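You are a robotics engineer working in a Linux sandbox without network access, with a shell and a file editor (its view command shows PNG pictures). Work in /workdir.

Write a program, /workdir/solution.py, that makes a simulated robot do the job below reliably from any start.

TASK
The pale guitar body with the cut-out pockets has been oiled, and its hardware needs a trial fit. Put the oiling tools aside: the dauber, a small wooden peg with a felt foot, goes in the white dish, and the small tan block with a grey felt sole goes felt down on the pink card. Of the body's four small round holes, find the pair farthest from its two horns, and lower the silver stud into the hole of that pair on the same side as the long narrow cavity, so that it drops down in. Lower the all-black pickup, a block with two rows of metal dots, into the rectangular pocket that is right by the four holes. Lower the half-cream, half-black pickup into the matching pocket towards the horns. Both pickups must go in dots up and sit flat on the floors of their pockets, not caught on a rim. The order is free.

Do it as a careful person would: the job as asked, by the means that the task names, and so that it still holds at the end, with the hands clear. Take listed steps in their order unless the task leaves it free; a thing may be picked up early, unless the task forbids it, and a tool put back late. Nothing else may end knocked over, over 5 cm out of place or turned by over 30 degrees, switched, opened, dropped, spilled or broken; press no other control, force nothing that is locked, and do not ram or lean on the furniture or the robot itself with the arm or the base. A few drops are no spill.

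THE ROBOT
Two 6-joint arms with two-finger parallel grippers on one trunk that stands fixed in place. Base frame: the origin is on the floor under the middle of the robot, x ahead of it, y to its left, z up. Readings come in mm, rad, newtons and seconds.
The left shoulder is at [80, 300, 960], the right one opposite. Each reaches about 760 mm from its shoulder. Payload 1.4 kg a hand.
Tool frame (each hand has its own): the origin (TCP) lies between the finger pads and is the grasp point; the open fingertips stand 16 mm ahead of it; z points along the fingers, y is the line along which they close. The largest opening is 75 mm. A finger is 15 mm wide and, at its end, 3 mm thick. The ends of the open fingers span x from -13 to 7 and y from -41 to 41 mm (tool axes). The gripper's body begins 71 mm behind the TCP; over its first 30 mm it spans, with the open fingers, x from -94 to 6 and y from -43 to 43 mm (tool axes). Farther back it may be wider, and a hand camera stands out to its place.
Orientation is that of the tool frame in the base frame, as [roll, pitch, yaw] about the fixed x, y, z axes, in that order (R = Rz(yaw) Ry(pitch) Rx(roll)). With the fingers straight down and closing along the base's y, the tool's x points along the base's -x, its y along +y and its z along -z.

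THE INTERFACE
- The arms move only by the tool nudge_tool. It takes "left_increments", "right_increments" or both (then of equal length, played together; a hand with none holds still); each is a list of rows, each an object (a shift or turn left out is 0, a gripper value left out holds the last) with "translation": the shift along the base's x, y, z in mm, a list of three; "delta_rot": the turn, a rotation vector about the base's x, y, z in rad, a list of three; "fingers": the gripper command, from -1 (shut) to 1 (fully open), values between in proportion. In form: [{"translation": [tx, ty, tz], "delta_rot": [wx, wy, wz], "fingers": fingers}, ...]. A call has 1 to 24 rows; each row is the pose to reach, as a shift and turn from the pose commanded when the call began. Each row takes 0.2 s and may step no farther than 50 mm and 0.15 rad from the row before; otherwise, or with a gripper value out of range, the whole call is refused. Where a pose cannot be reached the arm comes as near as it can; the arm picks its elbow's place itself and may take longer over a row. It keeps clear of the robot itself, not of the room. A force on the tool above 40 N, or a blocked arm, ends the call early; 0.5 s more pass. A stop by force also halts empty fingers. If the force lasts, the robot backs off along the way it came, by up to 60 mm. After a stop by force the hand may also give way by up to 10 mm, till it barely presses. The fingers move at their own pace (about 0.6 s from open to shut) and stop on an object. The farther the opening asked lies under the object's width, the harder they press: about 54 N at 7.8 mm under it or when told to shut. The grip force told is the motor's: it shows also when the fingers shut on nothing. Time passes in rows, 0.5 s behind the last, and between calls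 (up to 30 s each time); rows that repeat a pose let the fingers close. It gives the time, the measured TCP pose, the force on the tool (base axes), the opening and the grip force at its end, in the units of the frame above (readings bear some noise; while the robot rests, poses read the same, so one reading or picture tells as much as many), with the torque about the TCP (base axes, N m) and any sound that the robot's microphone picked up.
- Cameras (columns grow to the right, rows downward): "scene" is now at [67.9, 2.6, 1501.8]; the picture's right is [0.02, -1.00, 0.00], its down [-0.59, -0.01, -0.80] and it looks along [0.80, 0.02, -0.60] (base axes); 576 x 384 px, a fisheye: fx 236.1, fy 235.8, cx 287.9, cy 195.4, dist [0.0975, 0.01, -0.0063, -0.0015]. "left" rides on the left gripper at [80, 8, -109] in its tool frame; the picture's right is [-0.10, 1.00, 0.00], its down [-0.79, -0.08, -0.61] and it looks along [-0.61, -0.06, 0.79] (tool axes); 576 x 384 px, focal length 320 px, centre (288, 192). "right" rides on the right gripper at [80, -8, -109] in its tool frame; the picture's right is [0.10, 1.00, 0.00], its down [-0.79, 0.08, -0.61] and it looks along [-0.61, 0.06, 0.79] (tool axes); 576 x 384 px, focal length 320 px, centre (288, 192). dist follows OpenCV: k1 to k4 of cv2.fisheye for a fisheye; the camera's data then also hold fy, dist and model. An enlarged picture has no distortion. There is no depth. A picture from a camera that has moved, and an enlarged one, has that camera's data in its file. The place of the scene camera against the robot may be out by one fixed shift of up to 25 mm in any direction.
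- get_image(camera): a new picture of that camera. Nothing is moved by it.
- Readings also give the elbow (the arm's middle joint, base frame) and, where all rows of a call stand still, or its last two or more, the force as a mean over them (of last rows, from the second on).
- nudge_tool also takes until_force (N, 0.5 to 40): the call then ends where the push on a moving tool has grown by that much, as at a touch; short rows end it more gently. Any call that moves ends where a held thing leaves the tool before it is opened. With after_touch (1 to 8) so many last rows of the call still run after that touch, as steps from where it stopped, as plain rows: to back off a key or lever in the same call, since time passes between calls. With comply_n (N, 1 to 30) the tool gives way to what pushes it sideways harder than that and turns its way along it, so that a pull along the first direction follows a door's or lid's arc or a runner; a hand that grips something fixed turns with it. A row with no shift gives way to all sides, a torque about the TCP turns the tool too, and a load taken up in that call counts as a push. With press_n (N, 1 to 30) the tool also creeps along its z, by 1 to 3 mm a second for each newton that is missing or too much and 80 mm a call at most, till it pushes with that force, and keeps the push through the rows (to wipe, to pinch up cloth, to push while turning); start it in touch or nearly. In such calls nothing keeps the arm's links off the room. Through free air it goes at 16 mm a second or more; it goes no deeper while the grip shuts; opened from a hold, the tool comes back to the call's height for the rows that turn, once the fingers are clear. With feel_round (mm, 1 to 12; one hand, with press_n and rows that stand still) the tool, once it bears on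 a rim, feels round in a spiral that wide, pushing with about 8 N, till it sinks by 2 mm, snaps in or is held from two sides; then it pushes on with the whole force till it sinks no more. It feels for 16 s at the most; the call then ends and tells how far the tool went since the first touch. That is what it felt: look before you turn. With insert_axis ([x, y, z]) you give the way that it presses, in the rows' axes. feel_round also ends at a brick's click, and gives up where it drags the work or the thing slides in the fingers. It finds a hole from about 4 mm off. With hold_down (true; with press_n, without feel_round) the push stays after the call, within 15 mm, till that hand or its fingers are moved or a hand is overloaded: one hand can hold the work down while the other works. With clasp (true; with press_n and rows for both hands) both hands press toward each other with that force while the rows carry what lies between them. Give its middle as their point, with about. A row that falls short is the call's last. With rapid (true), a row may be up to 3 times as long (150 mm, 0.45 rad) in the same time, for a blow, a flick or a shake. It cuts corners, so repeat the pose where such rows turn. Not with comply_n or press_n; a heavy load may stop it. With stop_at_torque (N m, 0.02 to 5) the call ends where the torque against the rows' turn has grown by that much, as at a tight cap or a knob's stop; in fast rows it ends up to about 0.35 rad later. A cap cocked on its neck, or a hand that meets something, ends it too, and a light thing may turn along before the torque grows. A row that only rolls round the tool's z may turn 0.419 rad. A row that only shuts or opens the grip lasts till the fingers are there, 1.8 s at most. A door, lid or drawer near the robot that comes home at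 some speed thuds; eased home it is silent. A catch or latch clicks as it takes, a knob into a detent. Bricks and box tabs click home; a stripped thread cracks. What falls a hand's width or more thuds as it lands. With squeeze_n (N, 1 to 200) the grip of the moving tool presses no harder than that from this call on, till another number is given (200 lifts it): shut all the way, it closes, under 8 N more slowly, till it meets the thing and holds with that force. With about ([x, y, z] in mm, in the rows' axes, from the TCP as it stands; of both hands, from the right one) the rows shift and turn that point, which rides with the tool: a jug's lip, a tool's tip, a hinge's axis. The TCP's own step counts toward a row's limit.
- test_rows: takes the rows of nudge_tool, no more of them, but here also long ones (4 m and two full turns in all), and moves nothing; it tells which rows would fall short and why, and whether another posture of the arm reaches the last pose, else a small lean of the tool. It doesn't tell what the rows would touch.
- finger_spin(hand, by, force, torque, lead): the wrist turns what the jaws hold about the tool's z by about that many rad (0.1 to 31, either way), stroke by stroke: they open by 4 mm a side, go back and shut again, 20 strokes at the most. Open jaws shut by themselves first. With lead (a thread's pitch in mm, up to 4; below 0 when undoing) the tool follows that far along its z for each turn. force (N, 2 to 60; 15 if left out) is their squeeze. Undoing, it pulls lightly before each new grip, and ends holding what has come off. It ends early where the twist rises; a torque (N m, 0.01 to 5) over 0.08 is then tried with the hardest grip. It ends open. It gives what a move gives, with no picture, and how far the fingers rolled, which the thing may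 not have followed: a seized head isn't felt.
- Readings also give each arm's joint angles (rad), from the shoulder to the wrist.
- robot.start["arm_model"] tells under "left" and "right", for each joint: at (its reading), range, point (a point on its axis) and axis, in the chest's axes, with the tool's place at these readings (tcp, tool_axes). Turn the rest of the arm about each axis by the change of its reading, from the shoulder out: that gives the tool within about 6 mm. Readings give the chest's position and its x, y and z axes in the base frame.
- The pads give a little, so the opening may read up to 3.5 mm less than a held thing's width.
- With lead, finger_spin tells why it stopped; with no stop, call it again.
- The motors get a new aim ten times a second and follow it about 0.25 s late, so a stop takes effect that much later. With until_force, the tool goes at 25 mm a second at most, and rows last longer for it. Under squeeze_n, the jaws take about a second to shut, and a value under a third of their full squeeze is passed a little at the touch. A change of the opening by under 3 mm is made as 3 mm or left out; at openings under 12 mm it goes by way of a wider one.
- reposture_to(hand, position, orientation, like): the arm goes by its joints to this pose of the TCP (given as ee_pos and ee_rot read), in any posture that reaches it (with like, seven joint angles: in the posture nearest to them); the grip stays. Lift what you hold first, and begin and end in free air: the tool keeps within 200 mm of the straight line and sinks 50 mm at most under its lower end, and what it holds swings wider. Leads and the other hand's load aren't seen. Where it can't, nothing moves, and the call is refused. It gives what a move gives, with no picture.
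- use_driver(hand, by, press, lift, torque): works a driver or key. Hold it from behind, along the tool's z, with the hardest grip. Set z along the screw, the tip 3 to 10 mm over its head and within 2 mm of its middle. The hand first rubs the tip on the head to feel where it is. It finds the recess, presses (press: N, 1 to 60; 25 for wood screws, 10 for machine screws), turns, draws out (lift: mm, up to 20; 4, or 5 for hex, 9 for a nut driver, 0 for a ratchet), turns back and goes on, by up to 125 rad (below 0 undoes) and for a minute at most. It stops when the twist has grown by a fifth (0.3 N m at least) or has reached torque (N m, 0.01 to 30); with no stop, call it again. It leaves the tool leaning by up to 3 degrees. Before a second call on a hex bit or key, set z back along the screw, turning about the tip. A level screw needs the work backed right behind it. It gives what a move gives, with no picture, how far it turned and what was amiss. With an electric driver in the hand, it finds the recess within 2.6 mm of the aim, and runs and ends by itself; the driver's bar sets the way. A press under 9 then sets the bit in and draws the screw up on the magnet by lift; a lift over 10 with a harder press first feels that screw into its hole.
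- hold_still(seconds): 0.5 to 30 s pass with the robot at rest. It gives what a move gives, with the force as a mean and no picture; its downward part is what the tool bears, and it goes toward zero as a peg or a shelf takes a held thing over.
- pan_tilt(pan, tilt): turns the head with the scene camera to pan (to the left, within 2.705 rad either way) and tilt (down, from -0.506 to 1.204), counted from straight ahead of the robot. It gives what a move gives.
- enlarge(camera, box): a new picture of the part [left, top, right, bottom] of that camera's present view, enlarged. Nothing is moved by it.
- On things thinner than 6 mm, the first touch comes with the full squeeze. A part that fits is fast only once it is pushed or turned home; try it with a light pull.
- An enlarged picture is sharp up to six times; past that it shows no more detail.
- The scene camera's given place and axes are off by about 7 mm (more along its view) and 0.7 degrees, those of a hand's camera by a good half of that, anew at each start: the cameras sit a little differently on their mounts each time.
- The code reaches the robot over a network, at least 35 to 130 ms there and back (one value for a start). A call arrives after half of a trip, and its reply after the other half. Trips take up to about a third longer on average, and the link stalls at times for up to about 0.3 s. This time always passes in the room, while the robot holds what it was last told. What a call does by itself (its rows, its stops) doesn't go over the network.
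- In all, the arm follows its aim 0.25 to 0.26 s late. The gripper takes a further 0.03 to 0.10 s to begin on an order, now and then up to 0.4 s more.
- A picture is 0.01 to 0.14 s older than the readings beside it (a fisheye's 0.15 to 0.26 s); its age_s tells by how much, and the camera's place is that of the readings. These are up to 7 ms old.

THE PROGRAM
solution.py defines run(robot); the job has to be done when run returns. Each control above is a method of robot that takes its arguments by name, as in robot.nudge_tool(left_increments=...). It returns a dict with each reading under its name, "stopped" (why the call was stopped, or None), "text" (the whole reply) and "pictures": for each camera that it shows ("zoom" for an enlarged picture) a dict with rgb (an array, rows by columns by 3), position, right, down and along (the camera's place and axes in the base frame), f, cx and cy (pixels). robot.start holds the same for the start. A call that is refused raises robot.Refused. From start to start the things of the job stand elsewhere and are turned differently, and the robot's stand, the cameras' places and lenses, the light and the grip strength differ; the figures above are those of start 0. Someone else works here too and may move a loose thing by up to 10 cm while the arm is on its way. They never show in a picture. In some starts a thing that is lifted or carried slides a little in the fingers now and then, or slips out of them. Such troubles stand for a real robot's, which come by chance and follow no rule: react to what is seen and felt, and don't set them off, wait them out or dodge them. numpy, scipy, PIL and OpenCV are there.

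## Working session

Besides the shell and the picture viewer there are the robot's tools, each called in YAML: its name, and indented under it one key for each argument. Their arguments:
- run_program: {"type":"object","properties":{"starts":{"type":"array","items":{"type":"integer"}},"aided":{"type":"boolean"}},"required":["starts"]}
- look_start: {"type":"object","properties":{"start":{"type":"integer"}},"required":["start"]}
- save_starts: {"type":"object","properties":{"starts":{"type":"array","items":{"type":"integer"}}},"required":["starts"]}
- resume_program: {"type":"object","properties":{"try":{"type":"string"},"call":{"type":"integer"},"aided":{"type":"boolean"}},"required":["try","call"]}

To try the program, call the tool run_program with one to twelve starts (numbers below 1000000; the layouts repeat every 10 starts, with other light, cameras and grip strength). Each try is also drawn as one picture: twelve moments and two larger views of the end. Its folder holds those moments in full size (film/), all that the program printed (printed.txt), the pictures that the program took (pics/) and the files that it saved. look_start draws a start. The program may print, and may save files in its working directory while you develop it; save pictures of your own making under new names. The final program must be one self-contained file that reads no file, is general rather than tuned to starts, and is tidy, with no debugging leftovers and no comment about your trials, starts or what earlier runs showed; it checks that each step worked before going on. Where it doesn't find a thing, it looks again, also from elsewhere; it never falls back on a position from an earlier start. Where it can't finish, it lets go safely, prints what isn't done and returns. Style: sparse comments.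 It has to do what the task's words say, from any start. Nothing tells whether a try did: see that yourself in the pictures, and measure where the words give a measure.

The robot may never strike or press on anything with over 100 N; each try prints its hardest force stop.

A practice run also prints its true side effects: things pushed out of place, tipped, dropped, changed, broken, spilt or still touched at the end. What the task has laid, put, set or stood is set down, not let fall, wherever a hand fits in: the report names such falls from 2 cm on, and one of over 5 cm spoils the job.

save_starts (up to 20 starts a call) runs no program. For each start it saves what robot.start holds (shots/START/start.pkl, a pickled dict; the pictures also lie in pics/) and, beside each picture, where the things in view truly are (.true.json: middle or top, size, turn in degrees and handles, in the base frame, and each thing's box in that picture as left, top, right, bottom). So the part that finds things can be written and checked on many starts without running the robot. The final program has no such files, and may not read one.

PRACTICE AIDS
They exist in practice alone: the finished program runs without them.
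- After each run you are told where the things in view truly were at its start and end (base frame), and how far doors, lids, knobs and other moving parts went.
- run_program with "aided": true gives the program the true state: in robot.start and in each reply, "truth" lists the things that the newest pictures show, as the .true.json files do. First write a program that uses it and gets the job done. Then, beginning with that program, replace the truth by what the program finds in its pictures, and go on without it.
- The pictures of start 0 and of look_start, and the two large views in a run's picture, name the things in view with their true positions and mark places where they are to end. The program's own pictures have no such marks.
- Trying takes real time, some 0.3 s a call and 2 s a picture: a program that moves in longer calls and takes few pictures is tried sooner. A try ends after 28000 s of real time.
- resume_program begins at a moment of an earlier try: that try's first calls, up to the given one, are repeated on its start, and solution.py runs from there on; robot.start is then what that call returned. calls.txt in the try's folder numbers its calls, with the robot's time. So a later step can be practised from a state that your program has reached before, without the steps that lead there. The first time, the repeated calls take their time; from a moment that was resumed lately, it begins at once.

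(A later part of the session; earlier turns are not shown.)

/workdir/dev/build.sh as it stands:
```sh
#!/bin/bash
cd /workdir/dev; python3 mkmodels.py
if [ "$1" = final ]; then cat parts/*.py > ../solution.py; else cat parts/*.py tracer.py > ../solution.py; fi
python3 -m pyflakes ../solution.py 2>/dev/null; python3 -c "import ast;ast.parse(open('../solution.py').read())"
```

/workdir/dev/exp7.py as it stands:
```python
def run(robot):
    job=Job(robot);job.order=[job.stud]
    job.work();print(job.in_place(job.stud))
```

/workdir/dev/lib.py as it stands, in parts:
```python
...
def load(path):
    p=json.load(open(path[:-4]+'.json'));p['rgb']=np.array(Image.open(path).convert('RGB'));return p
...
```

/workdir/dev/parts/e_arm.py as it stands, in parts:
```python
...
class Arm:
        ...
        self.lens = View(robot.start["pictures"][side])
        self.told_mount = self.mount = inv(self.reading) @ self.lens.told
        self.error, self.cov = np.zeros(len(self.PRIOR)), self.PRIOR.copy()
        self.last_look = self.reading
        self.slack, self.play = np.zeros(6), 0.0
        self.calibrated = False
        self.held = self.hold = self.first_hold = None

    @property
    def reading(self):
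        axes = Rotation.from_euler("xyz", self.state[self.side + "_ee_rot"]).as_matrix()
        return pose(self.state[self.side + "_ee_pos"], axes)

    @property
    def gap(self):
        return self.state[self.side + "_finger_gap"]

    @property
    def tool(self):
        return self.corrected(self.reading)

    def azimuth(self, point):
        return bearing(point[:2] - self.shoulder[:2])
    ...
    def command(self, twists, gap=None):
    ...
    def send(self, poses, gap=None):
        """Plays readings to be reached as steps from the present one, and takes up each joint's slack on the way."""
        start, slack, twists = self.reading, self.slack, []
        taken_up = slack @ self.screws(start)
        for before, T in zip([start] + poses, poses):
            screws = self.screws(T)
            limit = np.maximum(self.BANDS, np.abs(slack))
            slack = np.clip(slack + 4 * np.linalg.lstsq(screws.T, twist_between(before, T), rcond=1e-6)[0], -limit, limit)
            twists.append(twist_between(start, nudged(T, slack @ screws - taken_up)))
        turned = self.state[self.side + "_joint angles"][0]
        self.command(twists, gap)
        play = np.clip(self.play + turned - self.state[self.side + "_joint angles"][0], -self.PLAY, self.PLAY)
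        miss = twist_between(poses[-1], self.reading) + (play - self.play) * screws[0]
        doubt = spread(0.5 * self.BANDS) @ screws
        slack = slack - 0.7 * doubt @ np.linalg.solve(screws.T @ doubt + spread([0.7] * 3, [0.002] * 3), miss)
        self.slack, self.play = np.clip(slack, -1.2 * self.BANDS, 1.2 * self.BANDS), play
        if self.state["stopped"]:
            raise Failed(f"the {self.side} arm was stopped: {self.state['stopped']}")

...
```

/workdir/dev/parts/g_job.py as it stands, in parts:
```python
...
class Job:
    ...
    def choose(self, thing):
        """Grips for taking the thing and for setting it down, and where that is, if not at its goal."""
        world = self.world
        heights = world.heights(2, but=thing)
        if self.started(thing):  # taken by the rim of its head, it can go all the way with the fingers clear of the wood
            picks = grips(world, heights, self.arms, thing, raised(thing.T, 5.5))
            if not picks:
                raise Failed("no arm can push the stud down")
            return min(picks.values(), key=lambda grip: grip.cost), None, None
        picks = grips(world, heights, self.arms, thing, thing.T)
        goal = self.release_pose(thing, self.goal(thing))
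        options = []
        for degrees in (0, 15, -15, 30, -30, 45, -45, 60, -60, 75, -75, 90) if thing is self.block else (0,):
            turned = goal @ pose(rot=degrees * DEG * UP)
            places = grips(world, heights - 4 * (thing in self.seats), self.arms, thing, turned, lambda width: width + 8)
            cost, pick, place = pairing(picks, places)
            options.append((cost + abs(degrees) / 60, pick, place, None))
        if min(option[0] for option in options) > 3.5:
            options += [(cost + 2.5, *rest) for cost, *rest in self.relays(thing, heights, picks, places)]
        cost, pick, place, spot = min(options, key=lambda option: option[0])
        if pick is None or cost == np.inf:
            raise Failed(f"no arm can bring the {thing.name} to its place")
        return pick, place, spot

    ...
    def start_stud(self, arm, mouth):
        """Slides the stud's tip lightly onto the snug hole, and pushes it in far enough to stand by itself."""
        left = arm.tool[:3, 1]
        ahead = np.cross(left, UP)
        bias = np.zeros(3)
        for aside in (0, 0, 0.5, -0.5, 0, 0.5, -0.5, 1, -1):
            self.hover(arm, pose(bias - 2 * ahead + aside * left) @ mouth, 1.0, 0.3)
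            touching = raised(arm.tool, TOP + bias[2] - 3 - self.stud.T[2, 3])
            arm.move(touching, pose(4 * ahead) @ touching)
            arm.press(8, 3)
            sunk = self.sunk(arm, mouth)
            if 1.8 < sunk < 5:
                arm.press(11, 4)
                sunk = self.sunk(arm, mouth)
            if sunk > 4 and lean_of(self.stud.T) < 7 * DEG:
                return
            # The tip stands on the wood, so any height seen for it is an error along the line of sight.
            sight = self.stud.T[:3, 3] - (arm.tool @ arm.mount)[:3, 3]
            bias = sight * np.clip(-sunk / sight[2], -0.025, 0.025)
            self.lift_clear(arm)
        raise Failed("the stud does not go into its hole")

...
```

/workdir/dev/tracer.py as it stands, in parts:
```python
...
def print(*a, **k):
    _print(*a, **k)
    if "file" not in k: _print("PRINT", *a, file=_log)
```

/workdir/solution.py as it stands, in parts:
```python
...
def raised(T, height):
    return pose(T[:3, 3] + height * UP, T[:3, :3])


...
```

run_program:
  starts: [21,23]
  aided: true

```text
start 21: the program ran to its end; ended at 153 s after 160 calls; force stops 0; side effects: none; picture: runs/033_start21/film.png
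truly, at the start (base frame, mm): lower tailpiece hole top [522.0, 28.0, 916.0], turned -15.0 degrees; felt oil dauber middle [564.0, -163.0, 943.0], turned -90.0 degrees; felt waxing block middle [530.0, 140.0, 958.0], turned -90.0 degrees; build card middle [460.0, 447.0, 901.0], turned 138.0 degrees; black pickup middle [567.0, 328.0, 910.0], turned -121.0 degrees; bridge pickup pocket top [563.0, -55.0, 924.0], turned -90.0 degrees; cream striped pickup middle [460.0, -270.0, 910.0], turned -90.0 degrees; neck pickup pocket top [564.0, -153.0, 924.0], turned -90.0 degrees; tool drawer middle [600.0, 370.0, 740.0], slid to 0.0 (shut 0.0, open 360.0); hardware drawer middle [600.0, -410.0, 740.0], slid to 0.0 (shut 0.0, open 360.0); guitar body middle [569.0, -56.0, 921.0], turned -90.0 degrees; drilled stud holder middle [705.0, -400.0, 911.0], turned -108.0 degrees; clamp drawer middle [600.0, -20.0, 740.0], slid to 0.0 (shut 0.0, open 360.0)
truly, at the end (base frame, mm): bridge stud middle [522.0, 28.0, 935.0], turned -60.0 degrees; lower tailpiece hole top [522.0, 28.0, 916.0], turned -15.0 degrees; felt oil dauber middle [564.0, -163.0, 943.0], turned -90.0 degrees; white oil dish middle [501.0, -419.0, 918.0], turned 48.0 degrees; felt waxing block middle [530.0, 140.0, 958.0], turned -90.0 degrees; build card middle [460.0, 447.0, 901.0], turned 138.0 degrees; black pickup middle [567.0, 328.0, 910.0], turned -121.0 degrees; bridge pickup pocket top [563.0, -55.0, 924.0], turned -90.0 degrees; cream striped pickup middle [460.0, -270.0, 910.0], turned -90.0 degrees; neck pickup pocket top [564.0, -153.0, 924.0], turned -90.0 degrees
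truly, parts that move: tool drawer slides from 0 (shut) to 360 (open) mm: 0 at the start, 0 to 0 on the way, 0 at the end; hardware drawer slides from 0 (shut) to 360 (open) mm: 0 at the start, 0 to 0 on the way, 0 at the end; clamp drawer slides from 0 (shut) to 360 (open) mm: 0 at the start, 0 to 0 on the way, 0 at the end
True

start 23: the program ran to its end; ended at 285 s after 264 calls; force stops 0; side effects: none; picture: runs/033_start23/film.png
truly, at the start (base frame, mm): bridge stud middle [600.0, -200.0, 918.0], turned -90.0 degrees; lower tailpiece hole top [572.0, 78.0, 916.0], turned -15.0 degrees; felt oil dauber middle [614.0, -113.0, 943.0], turned -90.0 degrees; white oil dish middle [636.0, -332.0, 918.0], turned 49.0 degrees; felt waxing block middle [580.0, 190.0, 958.0], turned -90.0 degrees; build card middle [488.0, 367.0, 901.0], turned -72.0 degrees; bridge pickup pocket top [613.0, -5.0, 924.0], turned -90.0 degrees; cream striped pickup middle [510.0, -220.0, 910.0], turned -90.0 degrees; neck pickup pocket top [614.0, -103.0, 924.0], turned -90.0 degrees; hardware drawer middle [650.0, -360.0, 740.0], slid to 0.0 (shut 0.0, open 360.0); tool drawer middle [650.0, 420.0, 740.0], slid to 0.0 (shut 0.0, open 360.0); guitar body middle [619.0, -6.0, 921.0], turned -90.0 degrees; drilled stud holder middle [755.0, -350.0, 911.0], turned -108.0 degrees; clamp drawer middle [650.0, 30.0, 740.0], slid to 0.0 (shut 0.0, open 360.0)
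truly, at the end (base frame, mm): bridge stud middle [572.0, 78.0, 952.0], turned -65.0 degrees; lower tailpiece hole top [572.0, 78.0, 916.0], turned -15.0 degrees; felt oil dauber middle [614.0, -113.0, 943.0], turned -90.0 degrees; white oil dish middle [636.0, -332.0, 918.0], turned 49.0 degrees; felt waxing block middle [580.0, 190.0, 958.0], turned -90.0 degrees; build card middle [488.0, 367.0, 901.0], turned -72.0 degrees; black pickup middle [597.0, 404.0, 910.0], turned 96.0 degrees; bridge pickup pocket top [613.0, -5.0, 924.0], turned -90.0 degrees; cream striped pickup middle [510.0, -220.0, 910.0], turned -90.0 degrees; neck pickup pocket top [614.0, -103.0, 924.0], turned -90.0 degrees
truly, parts that move: hardware drawer slides from 0 (shut) to 360 (open) mm: 0 at the start, 0 to 0 on the way, 0 at the end; tool drawer slides from 0 (shut) to 360 (open) mm: 0 at the start, 0 to 0 on the way, 0 at the end; clamp drawer slides from 0 (shut) to 360 (open) mm: 0 at the start, 0 to 0 on the way, 0 at the end
the fingers do not get round the stud
the fingers do not get round the stud
the fingers do not get round the stud
the fingers do not get round the stud
the fingers do not get round the stud
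False
```

```bash
cd /workdir; grep -v "^inspect\|^    send\|  guitar\|  held" runs/033_start21/trace.txt | cut -c1-220; echo; grep -v "^inspect\|^    send\|  guitar\|  held" runs/033_start23/trace.txt | cut -c1-220 | head -40; grep -n "do not get" runs/033_start23/trace.txt | head -2
```

```text
survey #1 share 0.98 hits 1287 moved(cam) [ -0.6  -1.3 -10.7] [-0.1 -0.1 -0.4] [575.9 -55.9 942. ] 
choose stud ('right', '0.1 0.1', '[ -27.4 -194.    -4.7] head 5.5 tilt 42.5 roll 0.0', '[-52.1  81.1  37.3] head 34.7 tilt 42.5 roll 0.0', False)
calibrated right [-0.8  2.3  2. ] [ 2.5 -1.1 -0.8] [ 0.3 -0.1  0.8] [-1.7  2.3  4.2] 
  thing stud #11 share 0.97 hits 218 moved(cam) [ 0.1  0.6 -1. ] [ 0.1 -0.  -0.1] [ -22.1 -193.   -42. ] yaw -0.3 lean 0.0 True 
  thing stud #12 share 0.92 hits 215 moved(cam) [ 0.3 -0.4 -0.7] [ 0.  -0.  -0.1] [ -22.8 -192.8  -42. ] yaw -0.3 lean 0.0 True 
  thing stud #13 share 0.90 hits 213 moved(cam) [ 0.4 -0.1  0. ] [ 0.  0. -0.] [ -22.8 -192.6  -42. ] yaw -0.3 lean 0.0 True 
take ok
LOOK stud along -7.97 across -1.88 over 11.22 rot [-1.2  0.9  0.3] elev 26 slide [ 0.  -0.2  0.2 -0.1  0.3  0. ]
TRUE [('bridge stud', [515.0, 21.0, 971.0], 1), ('lower tailpiece hole', [522.0, 28.0, 916.0], None)]
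LOOK stud along -1.04 across -1.32 over 6.89 rot [-0.2 -0.3 -0. ] elev 24 slide [ 0.  -0.2  0.3 -0.1  0.3  0. ]
TRUE [('bridge stud', [520.0, 24.0, 966.0], 0), ('lower tailpiece hole', [522.0, 28.0, 916.0], None)]
LOOK stud along -0.42 across -0.76 over 5.10 rot [-0.1 -0.5  0.1] elev 24 slide [ 0.2 -0.2 -0.  -0.1  0.3  0. ]
TRUE [('bridge stud', [520.0, 25.0, 965.0], 1), ('lower tailpiece hole', [522.0, 28.0, 916.0], None)]
LOOK stud along -0.08 across -0.45 over 2.95 rot [-0.  -0.1 -0.3] elev 24 slide [ 0.1 -0.2  0.1 -0.1  0.4  0. ]
TRUE [('bridge stud', [520.0, 26.0, 963.0], 0), ('lower tailpiece hole', [522.0, 28.0, 916.0], None)]
LOOK stud along -0.20 across -0.34 over 3.06 rot [-0.1 -0.1 -0.3] elev 24 slide [ 0.1 -0.2  0.  -0.1  0.4 -0. ]
TRUE [('bridge stud', [520.0, 26.0, 963.0], 0), ('lower tailpiece hole', [522.0, 28.0, 916.0], None)]
LOOK stud along -0.13 across -0.35 over 2.57 rot [-0.1 -0.1 -0.3] elev 24 slide [ 0.1 -0.2  0.1 -0.1  0.5 -0. ]
TRUE [('bridge stud', [520.0, 26.0, 962.0], 0), ('lower tailpiece hole', [522.0, 28.0, 916.0], None)]
LOOK stud along 1.08 across -0.31 over 4.81 rot [ 0.2 -0.4 -0.2] elev 24 slide [ 0.2 -0.2 -0.1 -0.1  0.3  0. ]
TRUE [('bridge stud', [522.0, 27.0, 964.0], 1), ('lower tailpiece hole', [522.0, 28.0, 916.0], None)]
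LOOK stud along 1.32 across -0.24 over 0.78 rot [-0.  -0.6 -0.5] elev 24 slide [ 0.1 -0.2  0.1 -0.1  0.5  0. ]
TRUE [('bridge stud', [521.0, 27.0, 960.0], 1), ('lower tailpiece hole', [522.0, 28.0, 916.0], None)]
LOOK stud along -1.80 across 0.61 over 0.67 rot [-0.6  0.  -0.5] elev 24 slide [ 0.3 -0.2 -0.1  0.   0.8 -0. ]
TRUE [('bridge stud', [519.0, 26.0, 960.0], 0), ('lower tailpiece hole', [522.0, 28.0, 916.0], None)]
LOOK stud along -0.87 across 0.72 over 4.16 rot [-0.3 -0.4 -0.3] elev 24 slide [ 0.1 -0.2  0.1 -0.   0.4 -0. ]
TRUE [('bridge stud', [519.0, 26.0, 964.0], 0), ('lower tailpiece hole', [522.0, 28.0, 916.0], None)]
HOVER False 
PRESS (8, 3) F [-5.7, -3.9, -1.1]  
LOOK stud along 0.35 across 0.25 over -8.29 rot [-0.8  0.7 -0. ] elev 25 slide [-0.  -0.1  0.3  0.1  0.9 -0.1]
TRUE [('bridge stud', [522.0, 28.0, 952.0], 1), ('lower tailpiece hole', [522.0, 28.0, 916.0], None)]
start_stud ok
put ok
survey #36 share 1.00 hits 1238 moved(cam) [-0.  0. -0.] [-0.  0.  0.] [575.9 -55.9 942. ] 
choose stud ('left', '0.0 0.0', '[-50.6  87.8  35.3] head -30.3 tilt 35.0 roll 0.0', None, False)
calibrated left [-2.2 -4.8  0.8] [ 4.4 -5.   1.4] [-1.1 -0.1 -1. ] [-1.5 -2.5  0.9] 
  thing stud #46 share 0.99 hits 172 moved(cam) [ 0.4  0.4 -0.1] [-0.   0.   0.1] [-46.3  84.9  -8.3] yaw 28.9 lean 1.1 True 
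  thing stud #47 share 0.98 hits 183 moved(cam) [ 0.6  0.8 -0.6] [-0.   0.   0.1] [-46.4  85.3  -8.3] yaw 28.9 lean 1.1 True 
  thing stud #48 share 0.20 hits 37 moved(cam) [-0.6  2.   1.4] [-0. -0. -0.] [-46.4  85.3  -8.3] yaw 28.9 lean 1.1 False 
take ok
PRESS (10, 6) F [-4.5, 2.1, -0.2]  
LOOK stud along 0.25 across -0.80 over -2.58 rot [-0.6  0.  -0.1] elev 33 slide [-0.1 -0.   0.1  0.7 -0.  -0.4]
TRUE [('bridge stud', [522.0, 28.0, 948.0], 1), ('lower tailpiece hole', [522.0, 28.0, 916.0], None)]
PRESS (12, 6) F [1.0, -0.2, 0.3]  
LOOK stud along -0.25 across -0.33 over -3.50 rot [ 0.4  0.  -0.3] elev 34 slide [-0.1 -0.1  0.1  0.4 -0.3 -0.2]
TRUE [('bridge stud', [522.0, 28.0, 945.0], 1), ('lower tailpiece hole', [522.0, 28.0, 916.0], None)]
PRESS (12, 6) F [-8.2, 5.8, -3.5]  
LOOK stud along 0.21 across 0.18 over -5.58 rot [ 0.4 -0.2  0. ] elev 34 slide [-0.1 -0.   0.   0.1 -0.5 -0. ]
TRUE [('bridge stud', [522.0, 28.0, 939.0], 0), ('lower tailpiece hole', [522.0, 28.0, 916.0], None)]
PRESS (13, 6) F [8.0, -4.4, 0.6]  
LOOK stud along -0.47 across 0.09 over -4.06 rot [-0.1  0.5 -0.1] elev 34 slide [-0.1  0.1 -0.1  0.3 -0.6 -0.2]
TRUE [('bridge stud', [522.0, 28.0, 935.0], 0), ('lower tailpiece hole', [522.0, 28.0, 916.0], None)]
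PRESS (13, np.float64(1.9922163350692017)) F [5.2, -2.5, -0.4]  
LOOK stud along 0.05 across 0.62 over -0.06 rot [ 0.3 -0.2  0. ] elev 34 slide [-0.1  0.  -0.   0.  -0.5 -0. ]
TRUE [('bridge stud', [522.0, 28.0, 935.0], 0), ('lower tailpiece hole', [522.0, 28.0, 916.0], None)]
seated stud #60 share 0.98 hits 604 moved(cam) [ 0.8 -0.8  0.1] [0.1 0.1 0. ] [-46.9  85.  -24.1] yaw 28.5 lean 0.8
press_home ok
survey #61 share 1.00 hits 1238 moved(cam) [-0.  0. -0.] [-0. -0. -0.] [575.8 -55.9 942. ] 
PRINT True

survey #1 share 0.98 hits 1406 moved(cam) [ -1.6   0.1 -17.7] [ 1.2 -1.3 -0.3] [643.5  11.9 942. ] 
choose stud ('right', '0.4 3.1', '[ -28.1 -194.3   -6. ] head 10.6 tilt 55.0 roll -0.0', '[-52.7  80.6  36. ] head 35.3 tilt 55.0 roll 0.0', False)
calibrated right [ 2.2 -1.4 -2.7] [18.  20.2  0.9] [-2.   0.6  0. ] [ 1.8 -1.7  0.7] 
  thing stud #11 share 0.91 hits 204 moved(cam) [0.9 0.2 0.6] [ 0.  -0.  -0.1] [ -21.1 -192.   -42. ] yaw -1.2 lean 0.0 True 
  thing stud #12 share 0.94 hits 226 moved(cam) [-1.1 -0.4 -0.3] [ 0.  -0.  -0.2] [ -21.1 -192.7  -42. ] yaw -1.2 lean 0.0 True 
  thing stud #13 share 0.96 hits 182 moved(cam) [ 0.9 -0.1  1.3] [ 0.1  0.  -0.1] [ -20.6 -192.1  -42. ] yaw -1.2 lean 0.0 True 
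take ok
LOOK stud along -9.39 across 2.17 over 9.46 rot [-1.1  0.1 -0.2] elev 14 slide [ 0.8 -0.1 -0.3  0.4 -0.1 -0.6]
TRUE [('bridge stud', [561.0, 73.0, 969.0], 1), ('lower tailpiece hole', [572.0, 78.0, 916.0], None)]
LOOK stud along -1.98 across -0.70 over 6.15 rot [-1.4  0.2 -0.1] elev 13 slide [ 0.7 -0.1 -0.1  0.4  0.2 -0.5]
TRUE [('bridge stud', [569.0, 75.0, 967.0], 1), ('lower tailpiece hole', [572.0, 78.0, 916.0], None)]
LOOK stud along -0.67 across -1.70 over 2.22 rot [-0.8 -0.1  0.2] elev 13 slide [ 0.7 -0.1 -0.1  0.4  0.2 -0.6]
TRUE [('bridge stud', [570.0, 75.0, 962.0], 0), ('lower tailpiece hole', [572.0, 78.0, 916.0], None)]
LOOK stud along -0.31 across -0.84 over 3.41 rot [-0.5 -0.   0. ] elev 13 slide [ 0.7 -0.1 -0.1  0.4  0.2 -0.6]
TRUE [('bridge stud', [570.0, 76.0, 964.0], 0), ('lower tailpiece hole', [572.0, 78.0, 916.0], None)]
LOOK stud along 0.20 across -0.56 over 3.78 rot [-0.4 -0.3  0. ] elev 13 slide [ 0.7 -0.  -0.1  0.4 -0.1 -0.6]
TRUE [('bridge stud', [570.0, 76.0, 964.0], 0), ('lower tailpiece hole', [572.0, 78.0, 916.0], None)]
LOOK stud along 0.60 across 0.71 over 2.26 rot [-0.3 -0.3  0.2] elev 13 slide [ 0.8 -0.1 -0.2  0.4  0.2 -0.6]
TRUE [('bridge stud', [570.0, 77.0, 963.0], 0), ('lower tailpiece hole', [572.0, 78.0, 916.0], None)]
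LOOK stud along -1.24 across 0.68 over 0.34 rot [-0.7  0.3  0.2] elev 13 slide [ 0.7 -0.1 -0.1  0.4  0.3 -0.5]
TRUE [('bridge stud', [568.0, 76.0, 961.0], 0), ('lower tailpiece hole', [572.0, 78.0, 916.0], None)]
LOOK stud along -0.07 across 0.87 over 6.04 rot [-0.4 -0.1  0.3] elev 13 slide [ 0.7 -0.1 -0.1  0.4 -0.1 -0.6]
TRUE [('bridge stud', [569.0, 77.0, 966.0], 0), ('lower tailpiece hole', [572.0, 78.0, 916.0], None)]
LOOK stud along -0.21 across 0.61 over 3.34 rot [-0.5  0.1  0.3] elev 13 slide [ 0.7 -0.1 -0.2  0.4  0.2 -0.6]
TRUE [('bridge stud', [569.0, 77.0, 963.0], 0), ('lower tailpiece hole', [572.0, 78.0, 916.0], None)]
LOOK stud along -0.19 across -0.27 over 2.93 rot [-0.5  0.1  0.1] elev 13 slide [ 0.7 -0.  -0.2  0.4  0.2 -0.6]
TRUE [('bridge stud', [570.0, 76.0, 963.0], 0), ('lower tailpiece hole', [572.0, 78.0, 916.0], None)]
HOVER True 
PRESS (8, 3) F [-9.0, -5.0, -3.0]  
LOOK stud along 0.73 across -0.36 over -8.05 rot [-0.7  0.7  0.5] elev 13 slide [ 0.6 -0.  -0.1  0.4  0.4 -0.6]
TRUE [('bridge stud', [572.0, 78.0, 952.0], 1), ('lower tailpiece hole', [572.0, 78.0, 916.0], None)]
start_stud ok
put ok
survey #36 share 1.00 hits 1338 moved(cam) [ 0.1  0.  -0. ] [ 0. -0.  0.] [643.4  11.8 942. ] 
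choose stud ('left', '0.1 0.0', '[-50.9  87.5  34.8] head -22.0 tilt 42.5 roll -0.0', None, False)
calibrated left [-4.5 -1.3  3.4] [18.2 14.7 -1.4] [0.  1.5 1.5] [-0.2  2.9 -1.4] 
  thing stud #46 share 0.99 hits 184 moved(cam) [-0.1  0.2  0.1] [-0.   0.   0.1] [-45.8  84.7  -8. ] yaw 23.9 lean 1.0 True 
  thing stud #47 share 0.99 hits 188 moved(cam) [-0.6 -0.9 -1.3] [-0.   0.   0.1] [-47.1  84.7  -8. ] yaw 23.9 lean 1.0 True 
  thing stud #48 share 0.30 hits 56 moved(cam) [ 3.3 -1.  -0.6] [0.  0.1 0.1] [-47.1  84.7  -8. ] yaw 23.9 lean 1.0 False 
take the fingers do not get round the stud
125:take the fingers do not get round the stud
126:PRINT the fingers do not get round the stud
```

```bash
cd /workdir; sed -n 104,128p runs/033_start23/trace.txt | cut -c1-230; grep -n -B8 -A8 "thing stud #48" runs/033_start21/trace.txt | cut -c1-230; python3 -c "
import cv2,numpy as np
cv2.imwrite('m.png',np.vstack([np.hstack([cv2.imread(f'runs/033_start{s}/fit_{k:03d}_thing.jpg') for k in (46,47,48)]) for s in (21,23)]))"
```

```text
inspect pink card #43 share 1.00 hits 285 moved(cam) [ 0.  0. -0.] [-0.  0.  0.] [-125.9  376.   -42. ] yaw 107.0 lean 0.0
choose stud ('left', '0.1 0.0', '[-50.9  87.5  34.8] head -22.0 tilt 42.5 roll -0.0', None, False)
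    send l 24 t 100.9 miss [-1.3  1.1  3.8] gap 75.1 F [0.2, 1.6, 0.2] room 0.44 [-144.1  184.2  122. ] head -15.0 tilt 28.7 roll -0.1  
    send l 5 t 102.5 miss [-1.2 -0.2 -1.7] gap 75.1 F [-8.4, 4.3, -5.9] room 0.24 [-163.9   82.2  112.1] head -28.2 tilt 26.8 roll -0.1  
  guitar True #44 share 0.99 hits 596 moved(cam) [-37.6  16.   -9.4] [-3.6 -1.7  1.5] tool [-140.5  105.3  105.9] head -25.8 tilt 23.3 roll -0.3
calibrated left [-4.5 -1.3  3.4] [18.2 14.7 -1.4] [0.  1.5 1.5] [-0.2  2.9 -1.4] 
    send l 5 t 106.1 miss [ 0.   0.6 -3.2] gap 31.1 F [8.5, -4.9, 4.5] room 0.66 [-70.4  98.9  86.6] head -21.3 tilt 41.8 roll 0.4  
  guitar True #45 share 1.00 hits 525 moved(cam) [ 7.5  4.4 -1. ] [-0.2  0.8 -0.2] tool [-71.8  93.3  81.9] head -22.0 tilt 41.6 roll 0.4
  thing stud #46 share 0.99 hits 184 moved(cam) [-0.1  0.2  0.1] [-0.   0.   0.1] [-45.8  84.7  -8. ] yaw 23.9 lean 1.0 True 
    send l 4 t 108.1 miss [2.1 2.8 0.8] gap 31.1 F [2.8, -1.3, 2.0] room 0.71 [-59.5  93.9  62.6] head -21.5 tilt 42.5 roll 0.1  
    send l 4 t 109.5 miss [-0.8 -1.6 -1.3] gap 31.1 F [-0.7, 0.8, 0.4] room 0.73 [-61.1  87.3  56.7] head -22.4 tilt 42.6 roll 0.0  
    send l 4 t 110.9 miss [ 0.9 -0.1  2.5] gap 31.1 F [-5.4, 2.9, -2.3] room 0.71 [-57.4  92.2  59.2] head -22.1 tilt 42.7 roll -0.1  
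  thing stud #47 share 0.99 hits 188 moved(cam) [-0.6 -0.9 -1.3] [-0.   0.   0.1] [-47.1  84.7  -8. ] yaw 23.9 lean 1.0 True 
    send l 4 t 112.5 miss [ 0.9 -1.3  1.4] gap 31.1 F [0.3, 0.1, 1.7] room 0.75 [-53.8  84.1  40.1] head -22.3 tilt 42.6 roll 0.1  
  thing stud #48 share 0.30 hits 56 moved(cam) [ 3.3 -1.  -0.6] [0.  0.1 0.1] [-47.1  84.7  -8. ] yaw 23.9 lean 1.0 False 
    send l 4 t 114.1 miss [-0.5 -0.2 -2.5] gap 31.1 F [3.2, -1.2, 2.6] room 0.77 [-51.9  89.   33.4] head -21.6 tilt 42.5 roll -0.1  
    send l 4 t 115.5 miss [-1.6 -0.1  0.1] gap 31.1 F [-3.3, 1.1, -1.0] room 0.76 [-54.8  85.1  34.7] head -22.7 tilt 42.1 roll 0.2  
    send l 4 t 116.9 miss [ 1.4 -0.9  0.7] gap 31.1 F [-3.5, 1.8, -0.6] room 0.76 [-50.1  88.5  35.4] head -21.6 tilt 42.9 roll -0.1  
    send l 4 t 118.3 miss [-1.6 -0.3 -1.1] gap 31.1 F [0.0, 0.3, 0.1] room 0.76 [-54.4  84.8  33.9] head -22.4 tilt 42.2 roll 0.2  
    send l 4 t 119.7 miss [ 1.5 -0.2  0.6] gap 31.1 F [-1.3, 0.1, -0.2] room 0.76 [-49.9  89.1  35.2] head -21.8 tilt 42.8 roll 0.0  
    send l 4 t 121.1 miss [-0.3 -0.9 -0.2] gap 31.1 F [-1.8, 1.0, -0.1] room 0.76 [-53.1  84.3  34.6] head -22.3 tilt 42.6 roll -0.1  
take the fingers do not get round the stud
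PRINT the fingers do not get round the stud
    send l 4 t 124.1 miss [-1.4 -0.8 -1.5] gap 31.1 F [3.2, -0.4, -1.0] room 0.69 [-73.4  91.2  83.2] head -22.2 tilt 42.4 roll -0.1  
    send l 24 t 129.6 miss [0.5 1.4 1.9] gap 31.1 F [4.6, 3.1, 4.1] room 0.89 [-206.2  505.9  137.4] head 30.9 tilt 34.5 roll 0.3  
109-    send l 4 t 97.6 miss [ 1.5 -0.1  0.8] gap 30.7 F [4.9, -2.6, 5.1] room 0.29 [-64.2  99.5  91.1] head -29.7 tilt 35.0 roll 0.2  
110-  guitar True #45 share 0.99 hits 582 moved(cam) [ 4.2 -1.   1.5] [ 0.   0.5 -0.2] tool [-66.7  97.2  92.3] head -30.2 tilt 35.0 roll 0.2
111-  thing stud #46 share 0.99 hits 172 moved(cam) [ 0.4  0.4 -0.1] [-0.   0.   0.1] [-46.3  84.9  -8.3] yaw 28.9 lean 1.1 True 
112-    send l 4 t 99.5 miss [-0.2  2.1 -1.5] gap 30.7 F [1.7, -1.1, 1.9] room 0.42 [-59.1  95.   62.7] head -30.0 tilt 34.9 roll 0.1  
113-    send l 4 t 101.0 miss [-0.8 -1.7 -2. ] gap 30.7 F [7.8, -2.9, 3.6] room 0.43 [-59.5  88.5  56.3] head -30.8 tilt 34.9 roll 0.1  
114-    send l 4 t 102.3 miss [0.2 0.5 1.3] gap 30.7 F [-4.2, 2.0, -2.3] room 0.42 [-55.9  93.9  58.4] head -30.3 tilt 35.0 roll 0.0  
115-  thing stud #47 share 0.98 hits 183 moved(cam) [ 0.6  0.8 -0.6] [-0.   0.   0.1] [-46.4  85.3  -8.3] yaw 28.9 lean 1.1 True 
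116-    send l 4 t 103.9 miss [-0.5  0.5  1.6] gap 30.7 F [4.8, -0.8, 3.1] room 0.48 [-53.5  87.3  40.9] head -30.4 tilt 35.2 roll 0.2  
117:  thing stud #48 share 0.20 hits 37 moved(cam) [-0.6  2.   1.4] [-0. -0. -0.] [-46.4  85.3  -8.3] yaw 28.9 lean 1.1 False 
118-    send l 4 t 105.5 miss [-0.6  0.7 -2.2] gap 30.7 F [2.9, -2.3, 1.5] room 0.47 [-50.4  91.2  34.1] head -30.0 tilt 34.4 roll -0.2  
119-    send l 4 t 106.9 miss [ 1.1 -0.2 -1.7] gap 30.7 F [9.1, -5.7, 3.7] room 0.49 [-49.9  87.8  33.4] head -30.5 tilt 35.1 roll -0.1  
120-    send l 4 t 108.3 miss [ 0.6 -0.9  2.3] gap 30.7 F [-1.9, 1.4, -3.1] room 0.47 [-50.4  86.4  37.2] head -30.6 tilt 35.2 roll -0.1  
121-    send l 4 t 109.6 miss [ 0.9  1.2 -0.5] gap 30.7 F [2.6, -2.4, -0.2] room 0.48 [-48.5  91.   35.2] head -29.7 tilt 35.0 roll 0.1  
122-    send l 4 t 111.0 miss [-0.3 -0.1 -1.8] gap 30.7 F [-0.2, 1.8, -0.4] room 0.49 [-51.7  86.5  33.5] head -30.4 tilt 34.9 roll 0.1  
123-    send l 2 t 112.2 miss [-0.4 -1.5  0.4] gap 11.3 F [2.4, -0.6, 0.0] room 0.48 [-52.1  85.   33.8] head -30.8 tilt 34.9 roll -0.2  
124-take ok
125-PRESS (10, 6) F [-4.5, 2.1, -0.2]  
```

View /workdir/m.png

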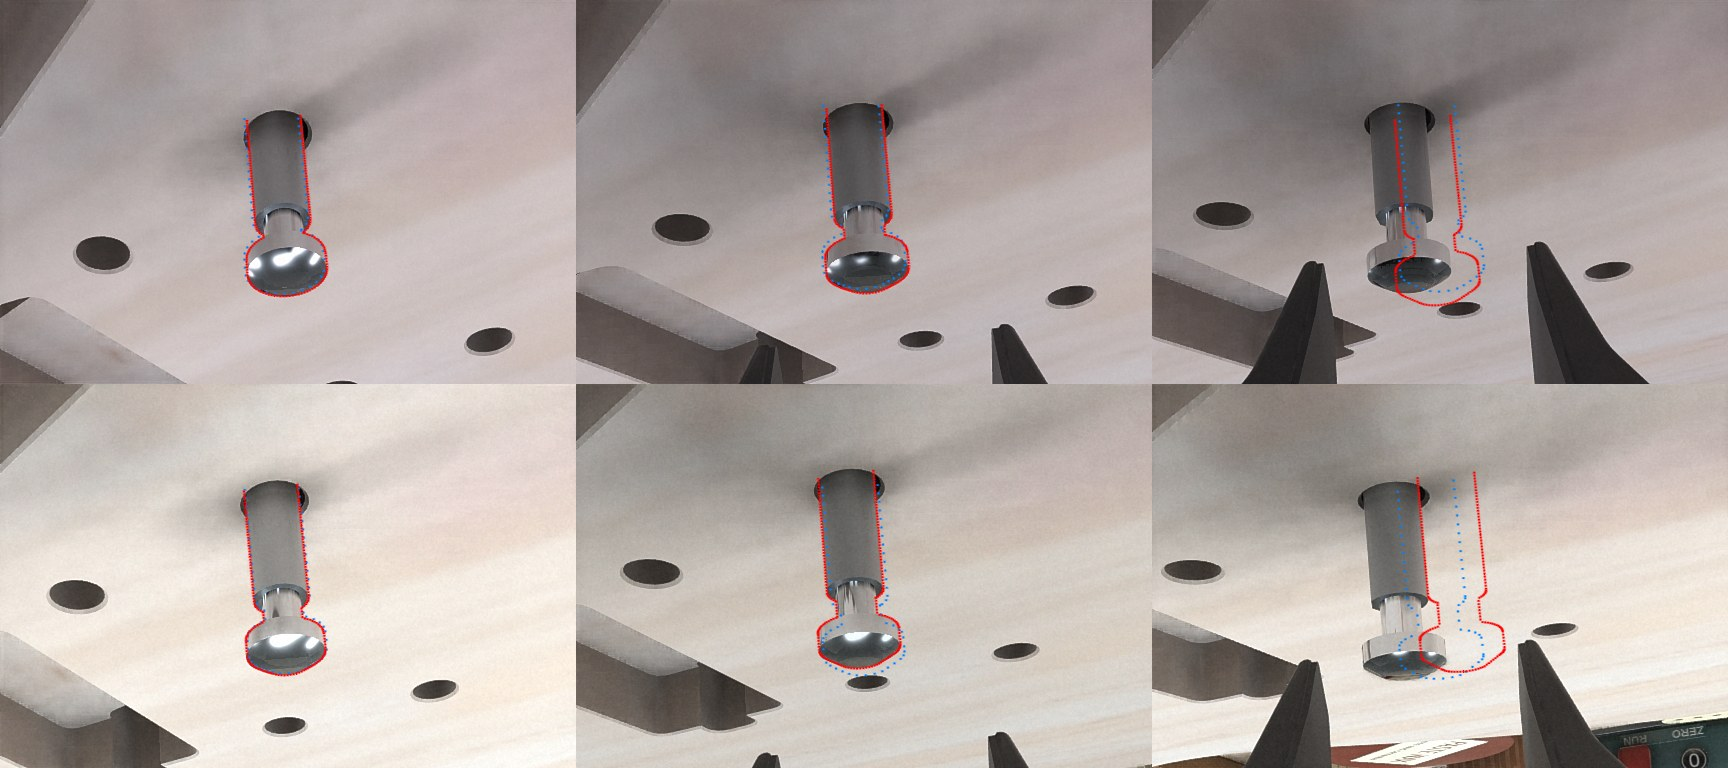

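```bash
cd /workdir; python3 - <<'EOF'
import pickle
s=pickle.load(open('shots/0/start.pkl','rb'))
for side in ('left','right'):
    m=s['arm_model'][side]
    print(side,m.keys() if isinstance(m,dict) else type(m))
    for j in m['joints']: print(j)
EOF
```

```text
left dict_keys(['at', 'range', 'point', 'axis', 'slides', 'tcp', 'tool_axes'])Traceback (most recent call last):
  File "<stdin>", line 6, in <module>
KeyError: 'joints'
```

```bash
cd /workdir; python3 - <<'EOF'
import pickle
s=pickle.load(open('shots/0/start.pkl','rb'))
for side in ('left','right'):
    m=s['arm_model'][side]
    print(side)
    for k in ('at','range','axis'): print(k,m[k])
EOF
```

```text
left
at [-0.00349, 0.46461, 0.0, 1.62508, 1.04929, 1.56469, -0.00436]
range [[-2.58309, 3.01942], [-1.53589, 2.05949], [0.0, 0.0], [0.03491, 3.05433], [-1.53589, 1.53589], [0.03491, 3.10669], [-2.05949, 2.05949]]
axis [[0.0, 0.0, -1.0], [-0.0035, 1.0, 0.0], [0.0, 0.0, 0.0], [-0.0035, 1.0, 0.0], [-0.0035, 1.0, 0.0], [1.0, 0.0035, 0.0024], [-0.0024, 0.0062, 1.0]]
right
at [-0.00367, 0.46565, 0.0, 1.62734, 1.0465, 1.57778, -0.00506]
range [[-2.58309, 3.01942], [-1.53589, 2.05949], [0.0, 0.0], [0.03491, 3.05433], [-1.53589, 1.53589], [0.03491, 3.10669], [-2.05949, 2.05949]]
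axis [[0.0, 0.0, 1.0], [0.0037, 1.0, 0.0], [0.0, 0.0, 0.0], [0.0037, 1.0, 0.0], [0.0037, 1.0, 0.0], [-1.0, 0.0037, -0.0019], [0.0019, -0.0069, -1.0]]
```

```bash
cd /workdir/dev; python3 - <<'EOF'
p='parts/e_arm.py';s=open(p).read()
s=s.replace('''        turned = self.state[self.side + "_joint angles"][0]
        self.command(twists, gap)
        play = np.clip(self.play + turned - self.state[self.side + "_joint angles"][0], -self.PLAY, self.PLAY)
''','''        swing = self.swing
        self.command(twists, gap)
        play = np.clip(self.play + swing - self.swing, -self.PLAY, self.PLAY)
''')
s=s.replace('''    @property
    def tool(self):''','''    @property
    def swing(self):
        """The first joint's turn to the left; the two arms count it in mirrored ways."""
        return -self.sign * self.state[self.side + "_joint angles"][0]

    @property
    def tool(self):''')
open(p,'w').write(s)
p='parts/g_job.py';s=open(p).read()
s=s.replace("raised(thing.T, 5.5)","raised(thing.T, 6.2)").replace("@ mouth, 1.0, 0.3)","@ mouth, 1.2, 0.4)")
open(p,'w').write(s)
EOF
./build.sh; cat exp7.py >> ../solution.py
```

```text
(no output)
```

run_program:
  starts: [20,23,26,28]

```text
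start 20: the program ran to its end; ended at 355 s after 360 calls; force stops 0; side effects: none; picture: runs/034_start20/film.png
truly, at the start (base frame, mm): lower tailpiece hole top [572.0, 28.0, 916.0], turned -15.0 degrees; felt oil dauber middle [614.0, -163.0, 943.0], turned -90.0 degrees; white oil dish middle [670.0, -356.0, 918.0], turned 178.0 degrees; felt waxing block middle [580.0, 140.0, 958.0], turned -90.0 degrees; build card middle [491.0, 444.0, 901.0], turned -108.0 degrees; black pickup middle [562.0, 267.0, 910.0], turned 22.0 degrees; bridge pickup pocket top [613.0, -55.0, 924.0], turned -90.0 degrees; cream striped pickup middle [510.0, -270.0, 910.0], turned -90.0 degrees; neck pickup pocket top [614.0, -153.0, 924.0], turned -90.0 degrees; tool drawer middle [650.0, 370.0, 740.0], slid to 0.0 (shut 0.0, open 360.0); hardware drawer middle [650.0, -410.0, 740.0], slid to 0.0 (shut 0.0, open 360.0); drilled stud holder middle [755.0, -400.0, 911.0], turned -108.0 degrees; guitar body middle [619.0, -56.0, 921.0], turned -90.0 degrees; clamp drawer middle [650.0, -20.0, 740.0], slid to 0.0 (shut 0.0, open 360.0)
truly, at the end (base frame, mm): bridge stud middle [572.0, 28.0, 935.0], turned -69.0 degrees; lower tailpiece hole top [572.0, 28.0, 916.0], turned -15.0 degrees; felt oil dauber middle [614.0, -163.0, 943.0], turned -90.0 degrees; white oil dish middle [670.0, -356.0, 918.0], turned 178.0 degrees; felt waxing block middle [580.0, 140.0, 958.0], turned -90.0 degrees; build card middle [491.0, 444.0, 901.0], turned -108.0 degrees; black pickup middle [562.0, 267.0, 910.0], turned 22.0 degrees; bridge pickup pocket top [613.0, -55.0, 924.0], turned -90.0 degrees; cream striped pickup middle [510.0, -270.0, 910.0], turned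 -90.0 degrees; neck pickup pocket top [614.0, -153.0, 924.0], turned -90.0 degrees
truly, parts that move: tool drawer slides from 0 (shut) to 360 (open) mm: 0 at the start, 0 to 0 on the way, 0 at the end; hardware drawer slides from 0 (shut) to 360 (open) mm: 0 at the start, 0 to 0 on the way, 0 at the end; clamp drawer slides from 0 (shut) to 360 (open) mm: 0 at the start, 0 to 0 on the way, 0 at the end
the stud does not go into its hole
True

start 23: the program ran to its end; ended at 194 s after 174 calls; force stops 0; side effects: none; picture: runs/034_start23/film.png
truly, at the start (base frame, mm): bridge stud middle [600.0, -200.0, 918.0], turned -90.0 degrees; lower tailpiece hole top [572.0, 78.0, 916.0], turned -15.0 degrees; felt oil dauber middle [614.0, -113.0, 943.0], turned -90.0 degrees; white oil dish middle [636.0, -332.0, 918.0], turned 49.0 degrees; felt waxing block middle [580.0, 190.0, 958.0], turned -90.0 degrees; build card middle [488.0, 367.0, 901.0], turned -72.0 degrees; bridge pickup pocket top [613.0, -5.0, 924.0], turned -90.0 degrees; cream striped pickup middle [510.0, -220.0, 910.0], turned -90.0 degrees; neck pickup pocket top [614.0, -103.0, 924.0], turned -90.0 degrees; hardware drawer middle [650.0, -360.0, 740.0], slid to 0.0 (shut 0.0, open 360.0); tool drawer middle [650.0, 420.0, 740.0], slid to 0.0 (shut 0.0, open 360.0); guitar body middle [619.0, -6.0, 921.0], turned -90.0 degrees; drilled stud holder middle [755.0, -350.0, 911.0], turned -108.0 degrees; clamp drawer middle [650.0, 30.0, 740.0], slid to 0.0 (shut 0.0, open 360.0)
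truly, at the end (base frame, mm): bridge stud middle [572.0, 78.0, 934.0], turned -65.0 degrees; lower tailpiece hole top [572.0, 78.0, 916.0], turned -15.0 degrees; felt oil dauber middle [614.0, -113.0, 943.0], turned -90.0 degrees; white oil dish middle [636.0, -332.0, 918.0], turned 49.0 degrees; felt waxing block middle [580.0, 190.0, 958.0], turned -90.0 degrees; build card middle [488.0, 367.0, 901.0], turned -72.0 degrees; black pickup middle [597.0, 404.0, 910.0], turned 96.0 degrees; bridge pickup pocket top [613.0, -5.0, 924.0], turned -90.0 degrees; cream striped pickup middle [510.0, -220.0, 910.0], turned -90.0 degrees; neck pickup pocket top [614.0, -103.0, 924.0], turned -90.0 degrees
truly, parts that move: hardware drawer slides from 0 (shut) to 360 (open) mm: 0 at the start, 0 to 0 on the way, 0 at the end; tool drawer slides from 0 (shut) to 360 (open) mm: 0 at the start, 0 to 0 on the way, 0 at the end; clamp drawer slides from 0 (shut) to 360 (open) mm: 0 at the start, 0 to 0 on the way, 0 at the end
True

start 26: the program ran to its end; ended at 181 s after 162 calls; force stops 0; side effects: none; picture: runs/034_start26/film.png
truly, at the start (base frame, mm): lower tailpiece hole top [572.0, -22.0, 916.0], turned -15.0 degrees; felt oil dauber middle [614.0, -213.0, 943.0], turned -90.0 degrees; felt waxing block middle [580.0, 90.0, 958.0], turned -90.0 degrees; build card middle [633.0, 349.0, 901.0], turned 88.0 degrees; black pickup middle [686.0, 230.0, 910.0], turned -19.0 degrees; bridge pickup pocket top [613.0, -105.0, 924.0], turned -90.0 degrees; neck pickup pocket top [614.0, -203.0, 924.0], turned -90.0 degrees; tool drawer middle [650.0, 320.0, 740.0], slid to 0.0 (shut 0.0, open 360.0); hardware drawer middle [650.0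, -460.0, 740.0], slid to 0.0 (shut 0.0, open 360.0); guitar body middle [619.0, -106.0, 921.0], turned -90.0 degrees; clamp drawer middle [650.0, -70.0, 740.0], slid to 0.0 (shut 0.0, open 360.0); drilled stud holder middle [755.0, -450.0, 911.0], turned -108.0 degrees; wooden mallet middle [762.0, 455.0, 930.0], turned 88.0 degrees
truly, at the end (base frame, mm): lower tailpiece hole top [572.0, -22.0, 916.0], turned -15.0 degrees; felt oil dauber middle [614.0, -213.0, 943.0], turned -90.0 degrees; white oil dish middle [636.0, -383.0, 918.0], turned -77.0 degrees; felt waxing block middle [580.0, 90.0, 958.0], turned -90.0 degrees; build card middle [633.0, 349.0, 901.0], turned 88.0 degrees; black pickup middle [686.0, 230.0, 910.0], turned -19.0 degrees; bridge pickup pocket top [613.0, -105.0, 924.0], turned -90.0 degrees; cream striped pickup middle [510.0, -320.0, 910.0], turned -90.0 degrees; neck pickup pocket top [614.0, -203.0, 924.0], turned -90.0 degrees
truly, parts that move: tool drawer slides from 0 (shut) to 360 (open) mm: 0 at the start, 0 to 0 on the way, 0 at the end; hardware drawer slides from 0 (shut) to 360 (open) mm: 0 at the start, 0 to 0 on the way, 0 at the end; clamp drawer slides from 0 (shut) to 360 (open) mm: 0 at the start, 0 to 0 on the way, 0 at the end
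True

start 28: the program ran to its end; ended at 124 s after 108 calls; force stops 0; side effects: none; picture: runs/034_start28/film.png
truly, at the start (base frame, mm): lower tailpiece hole top [522.0, 78.0, 916.0], turned -15.0 degrees; felt oil dauber middle [564.0, -113.0, 943.0], turned -90.0 degrees; white oil dish middle [584.0, -450.0, 918.0], turned 3.0 degrees; felt waxing block middle [530.0, 190.0, 958.0], turned -90.0 degrees; build card middle [447.0, 302.0, 901.0], turned 76.0 degrees; black pickup middle [559.0, 351.0, 910.0], turned 31.0 degrees; bridge pickup pocket top [563.0, -5.0, 924.0], turned -90.0 degrees; cream striped pickup middle [460.0, -220.0, 910.0], turned -90.0 degrees; neck pickup pocket top [564.0, -103.0, 924.0], turned -90.0 degrees; hardware drawer middle [600.0, -360.0, 740.0], slid to 0.0 (shut 0.0, open 360.0); tool drawer middle [600.0, 420.0, 740.0], slid to 0.0 (shut 0.0, open 360.0); guitar body middle [569.0, -6.0, 921.0], turned -90.0 degrees; drilled stud holder middle [705.0, -350.0, 911.0], turned -108.0 degrees; clamp drawer middle [600.0, 30.0, 740.0], slid to 0.0 (shut 0.0, open 360.0)
truly, at the end (base frame, mm): bridge stud middle [522.0, 78.0, 934.0], turned -62.0 degrees; lower tailpiece hole top [522.0, 78.0, 916.0], turned -15.0 degrees; felt oil dauber middle [564.0, -113.0, 943.0], turned -90.0 degrees; white oil dish middle [584.0, -450.0, 918.0], turned 3.0 degrees; felt waxing block middle [530.0, 190.0, 958.0], turned -90.0 degrees; build card middle [447.0, 302.0, 901.0], turned 76.0 degrees; black pickup middle [559.0, 351.0, 910.0], turned 31.0 degrees; bridge pickup pocket top [563.0, -5.0, 924.0], turned -90.0 degrees; cream striped pickup middle [460.0, -220.0, 910.0], turned -90.0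 degrees; neck pickup pocket top [564.0, -103.0, 924.0], turned -90.0 degrees; wooden mallet middle [712.0, 555.0, 930.0], turned 88.0 degrees
truly, parts that move: hardware drawer slides from 0 (shut) to 360 (open) mm: 0 at the start, 0 to 0 on the way, 0 at the end; tool drawer slides from 0 (shut) to 360 (open) mm: 0 at the start, 0 to 0 on the way, 0 at the end; clamp drawer slides from 0 (shut) to 360 (open) mm: 0 at the start, 0 to 0 on the way, 0 at the end
True
```

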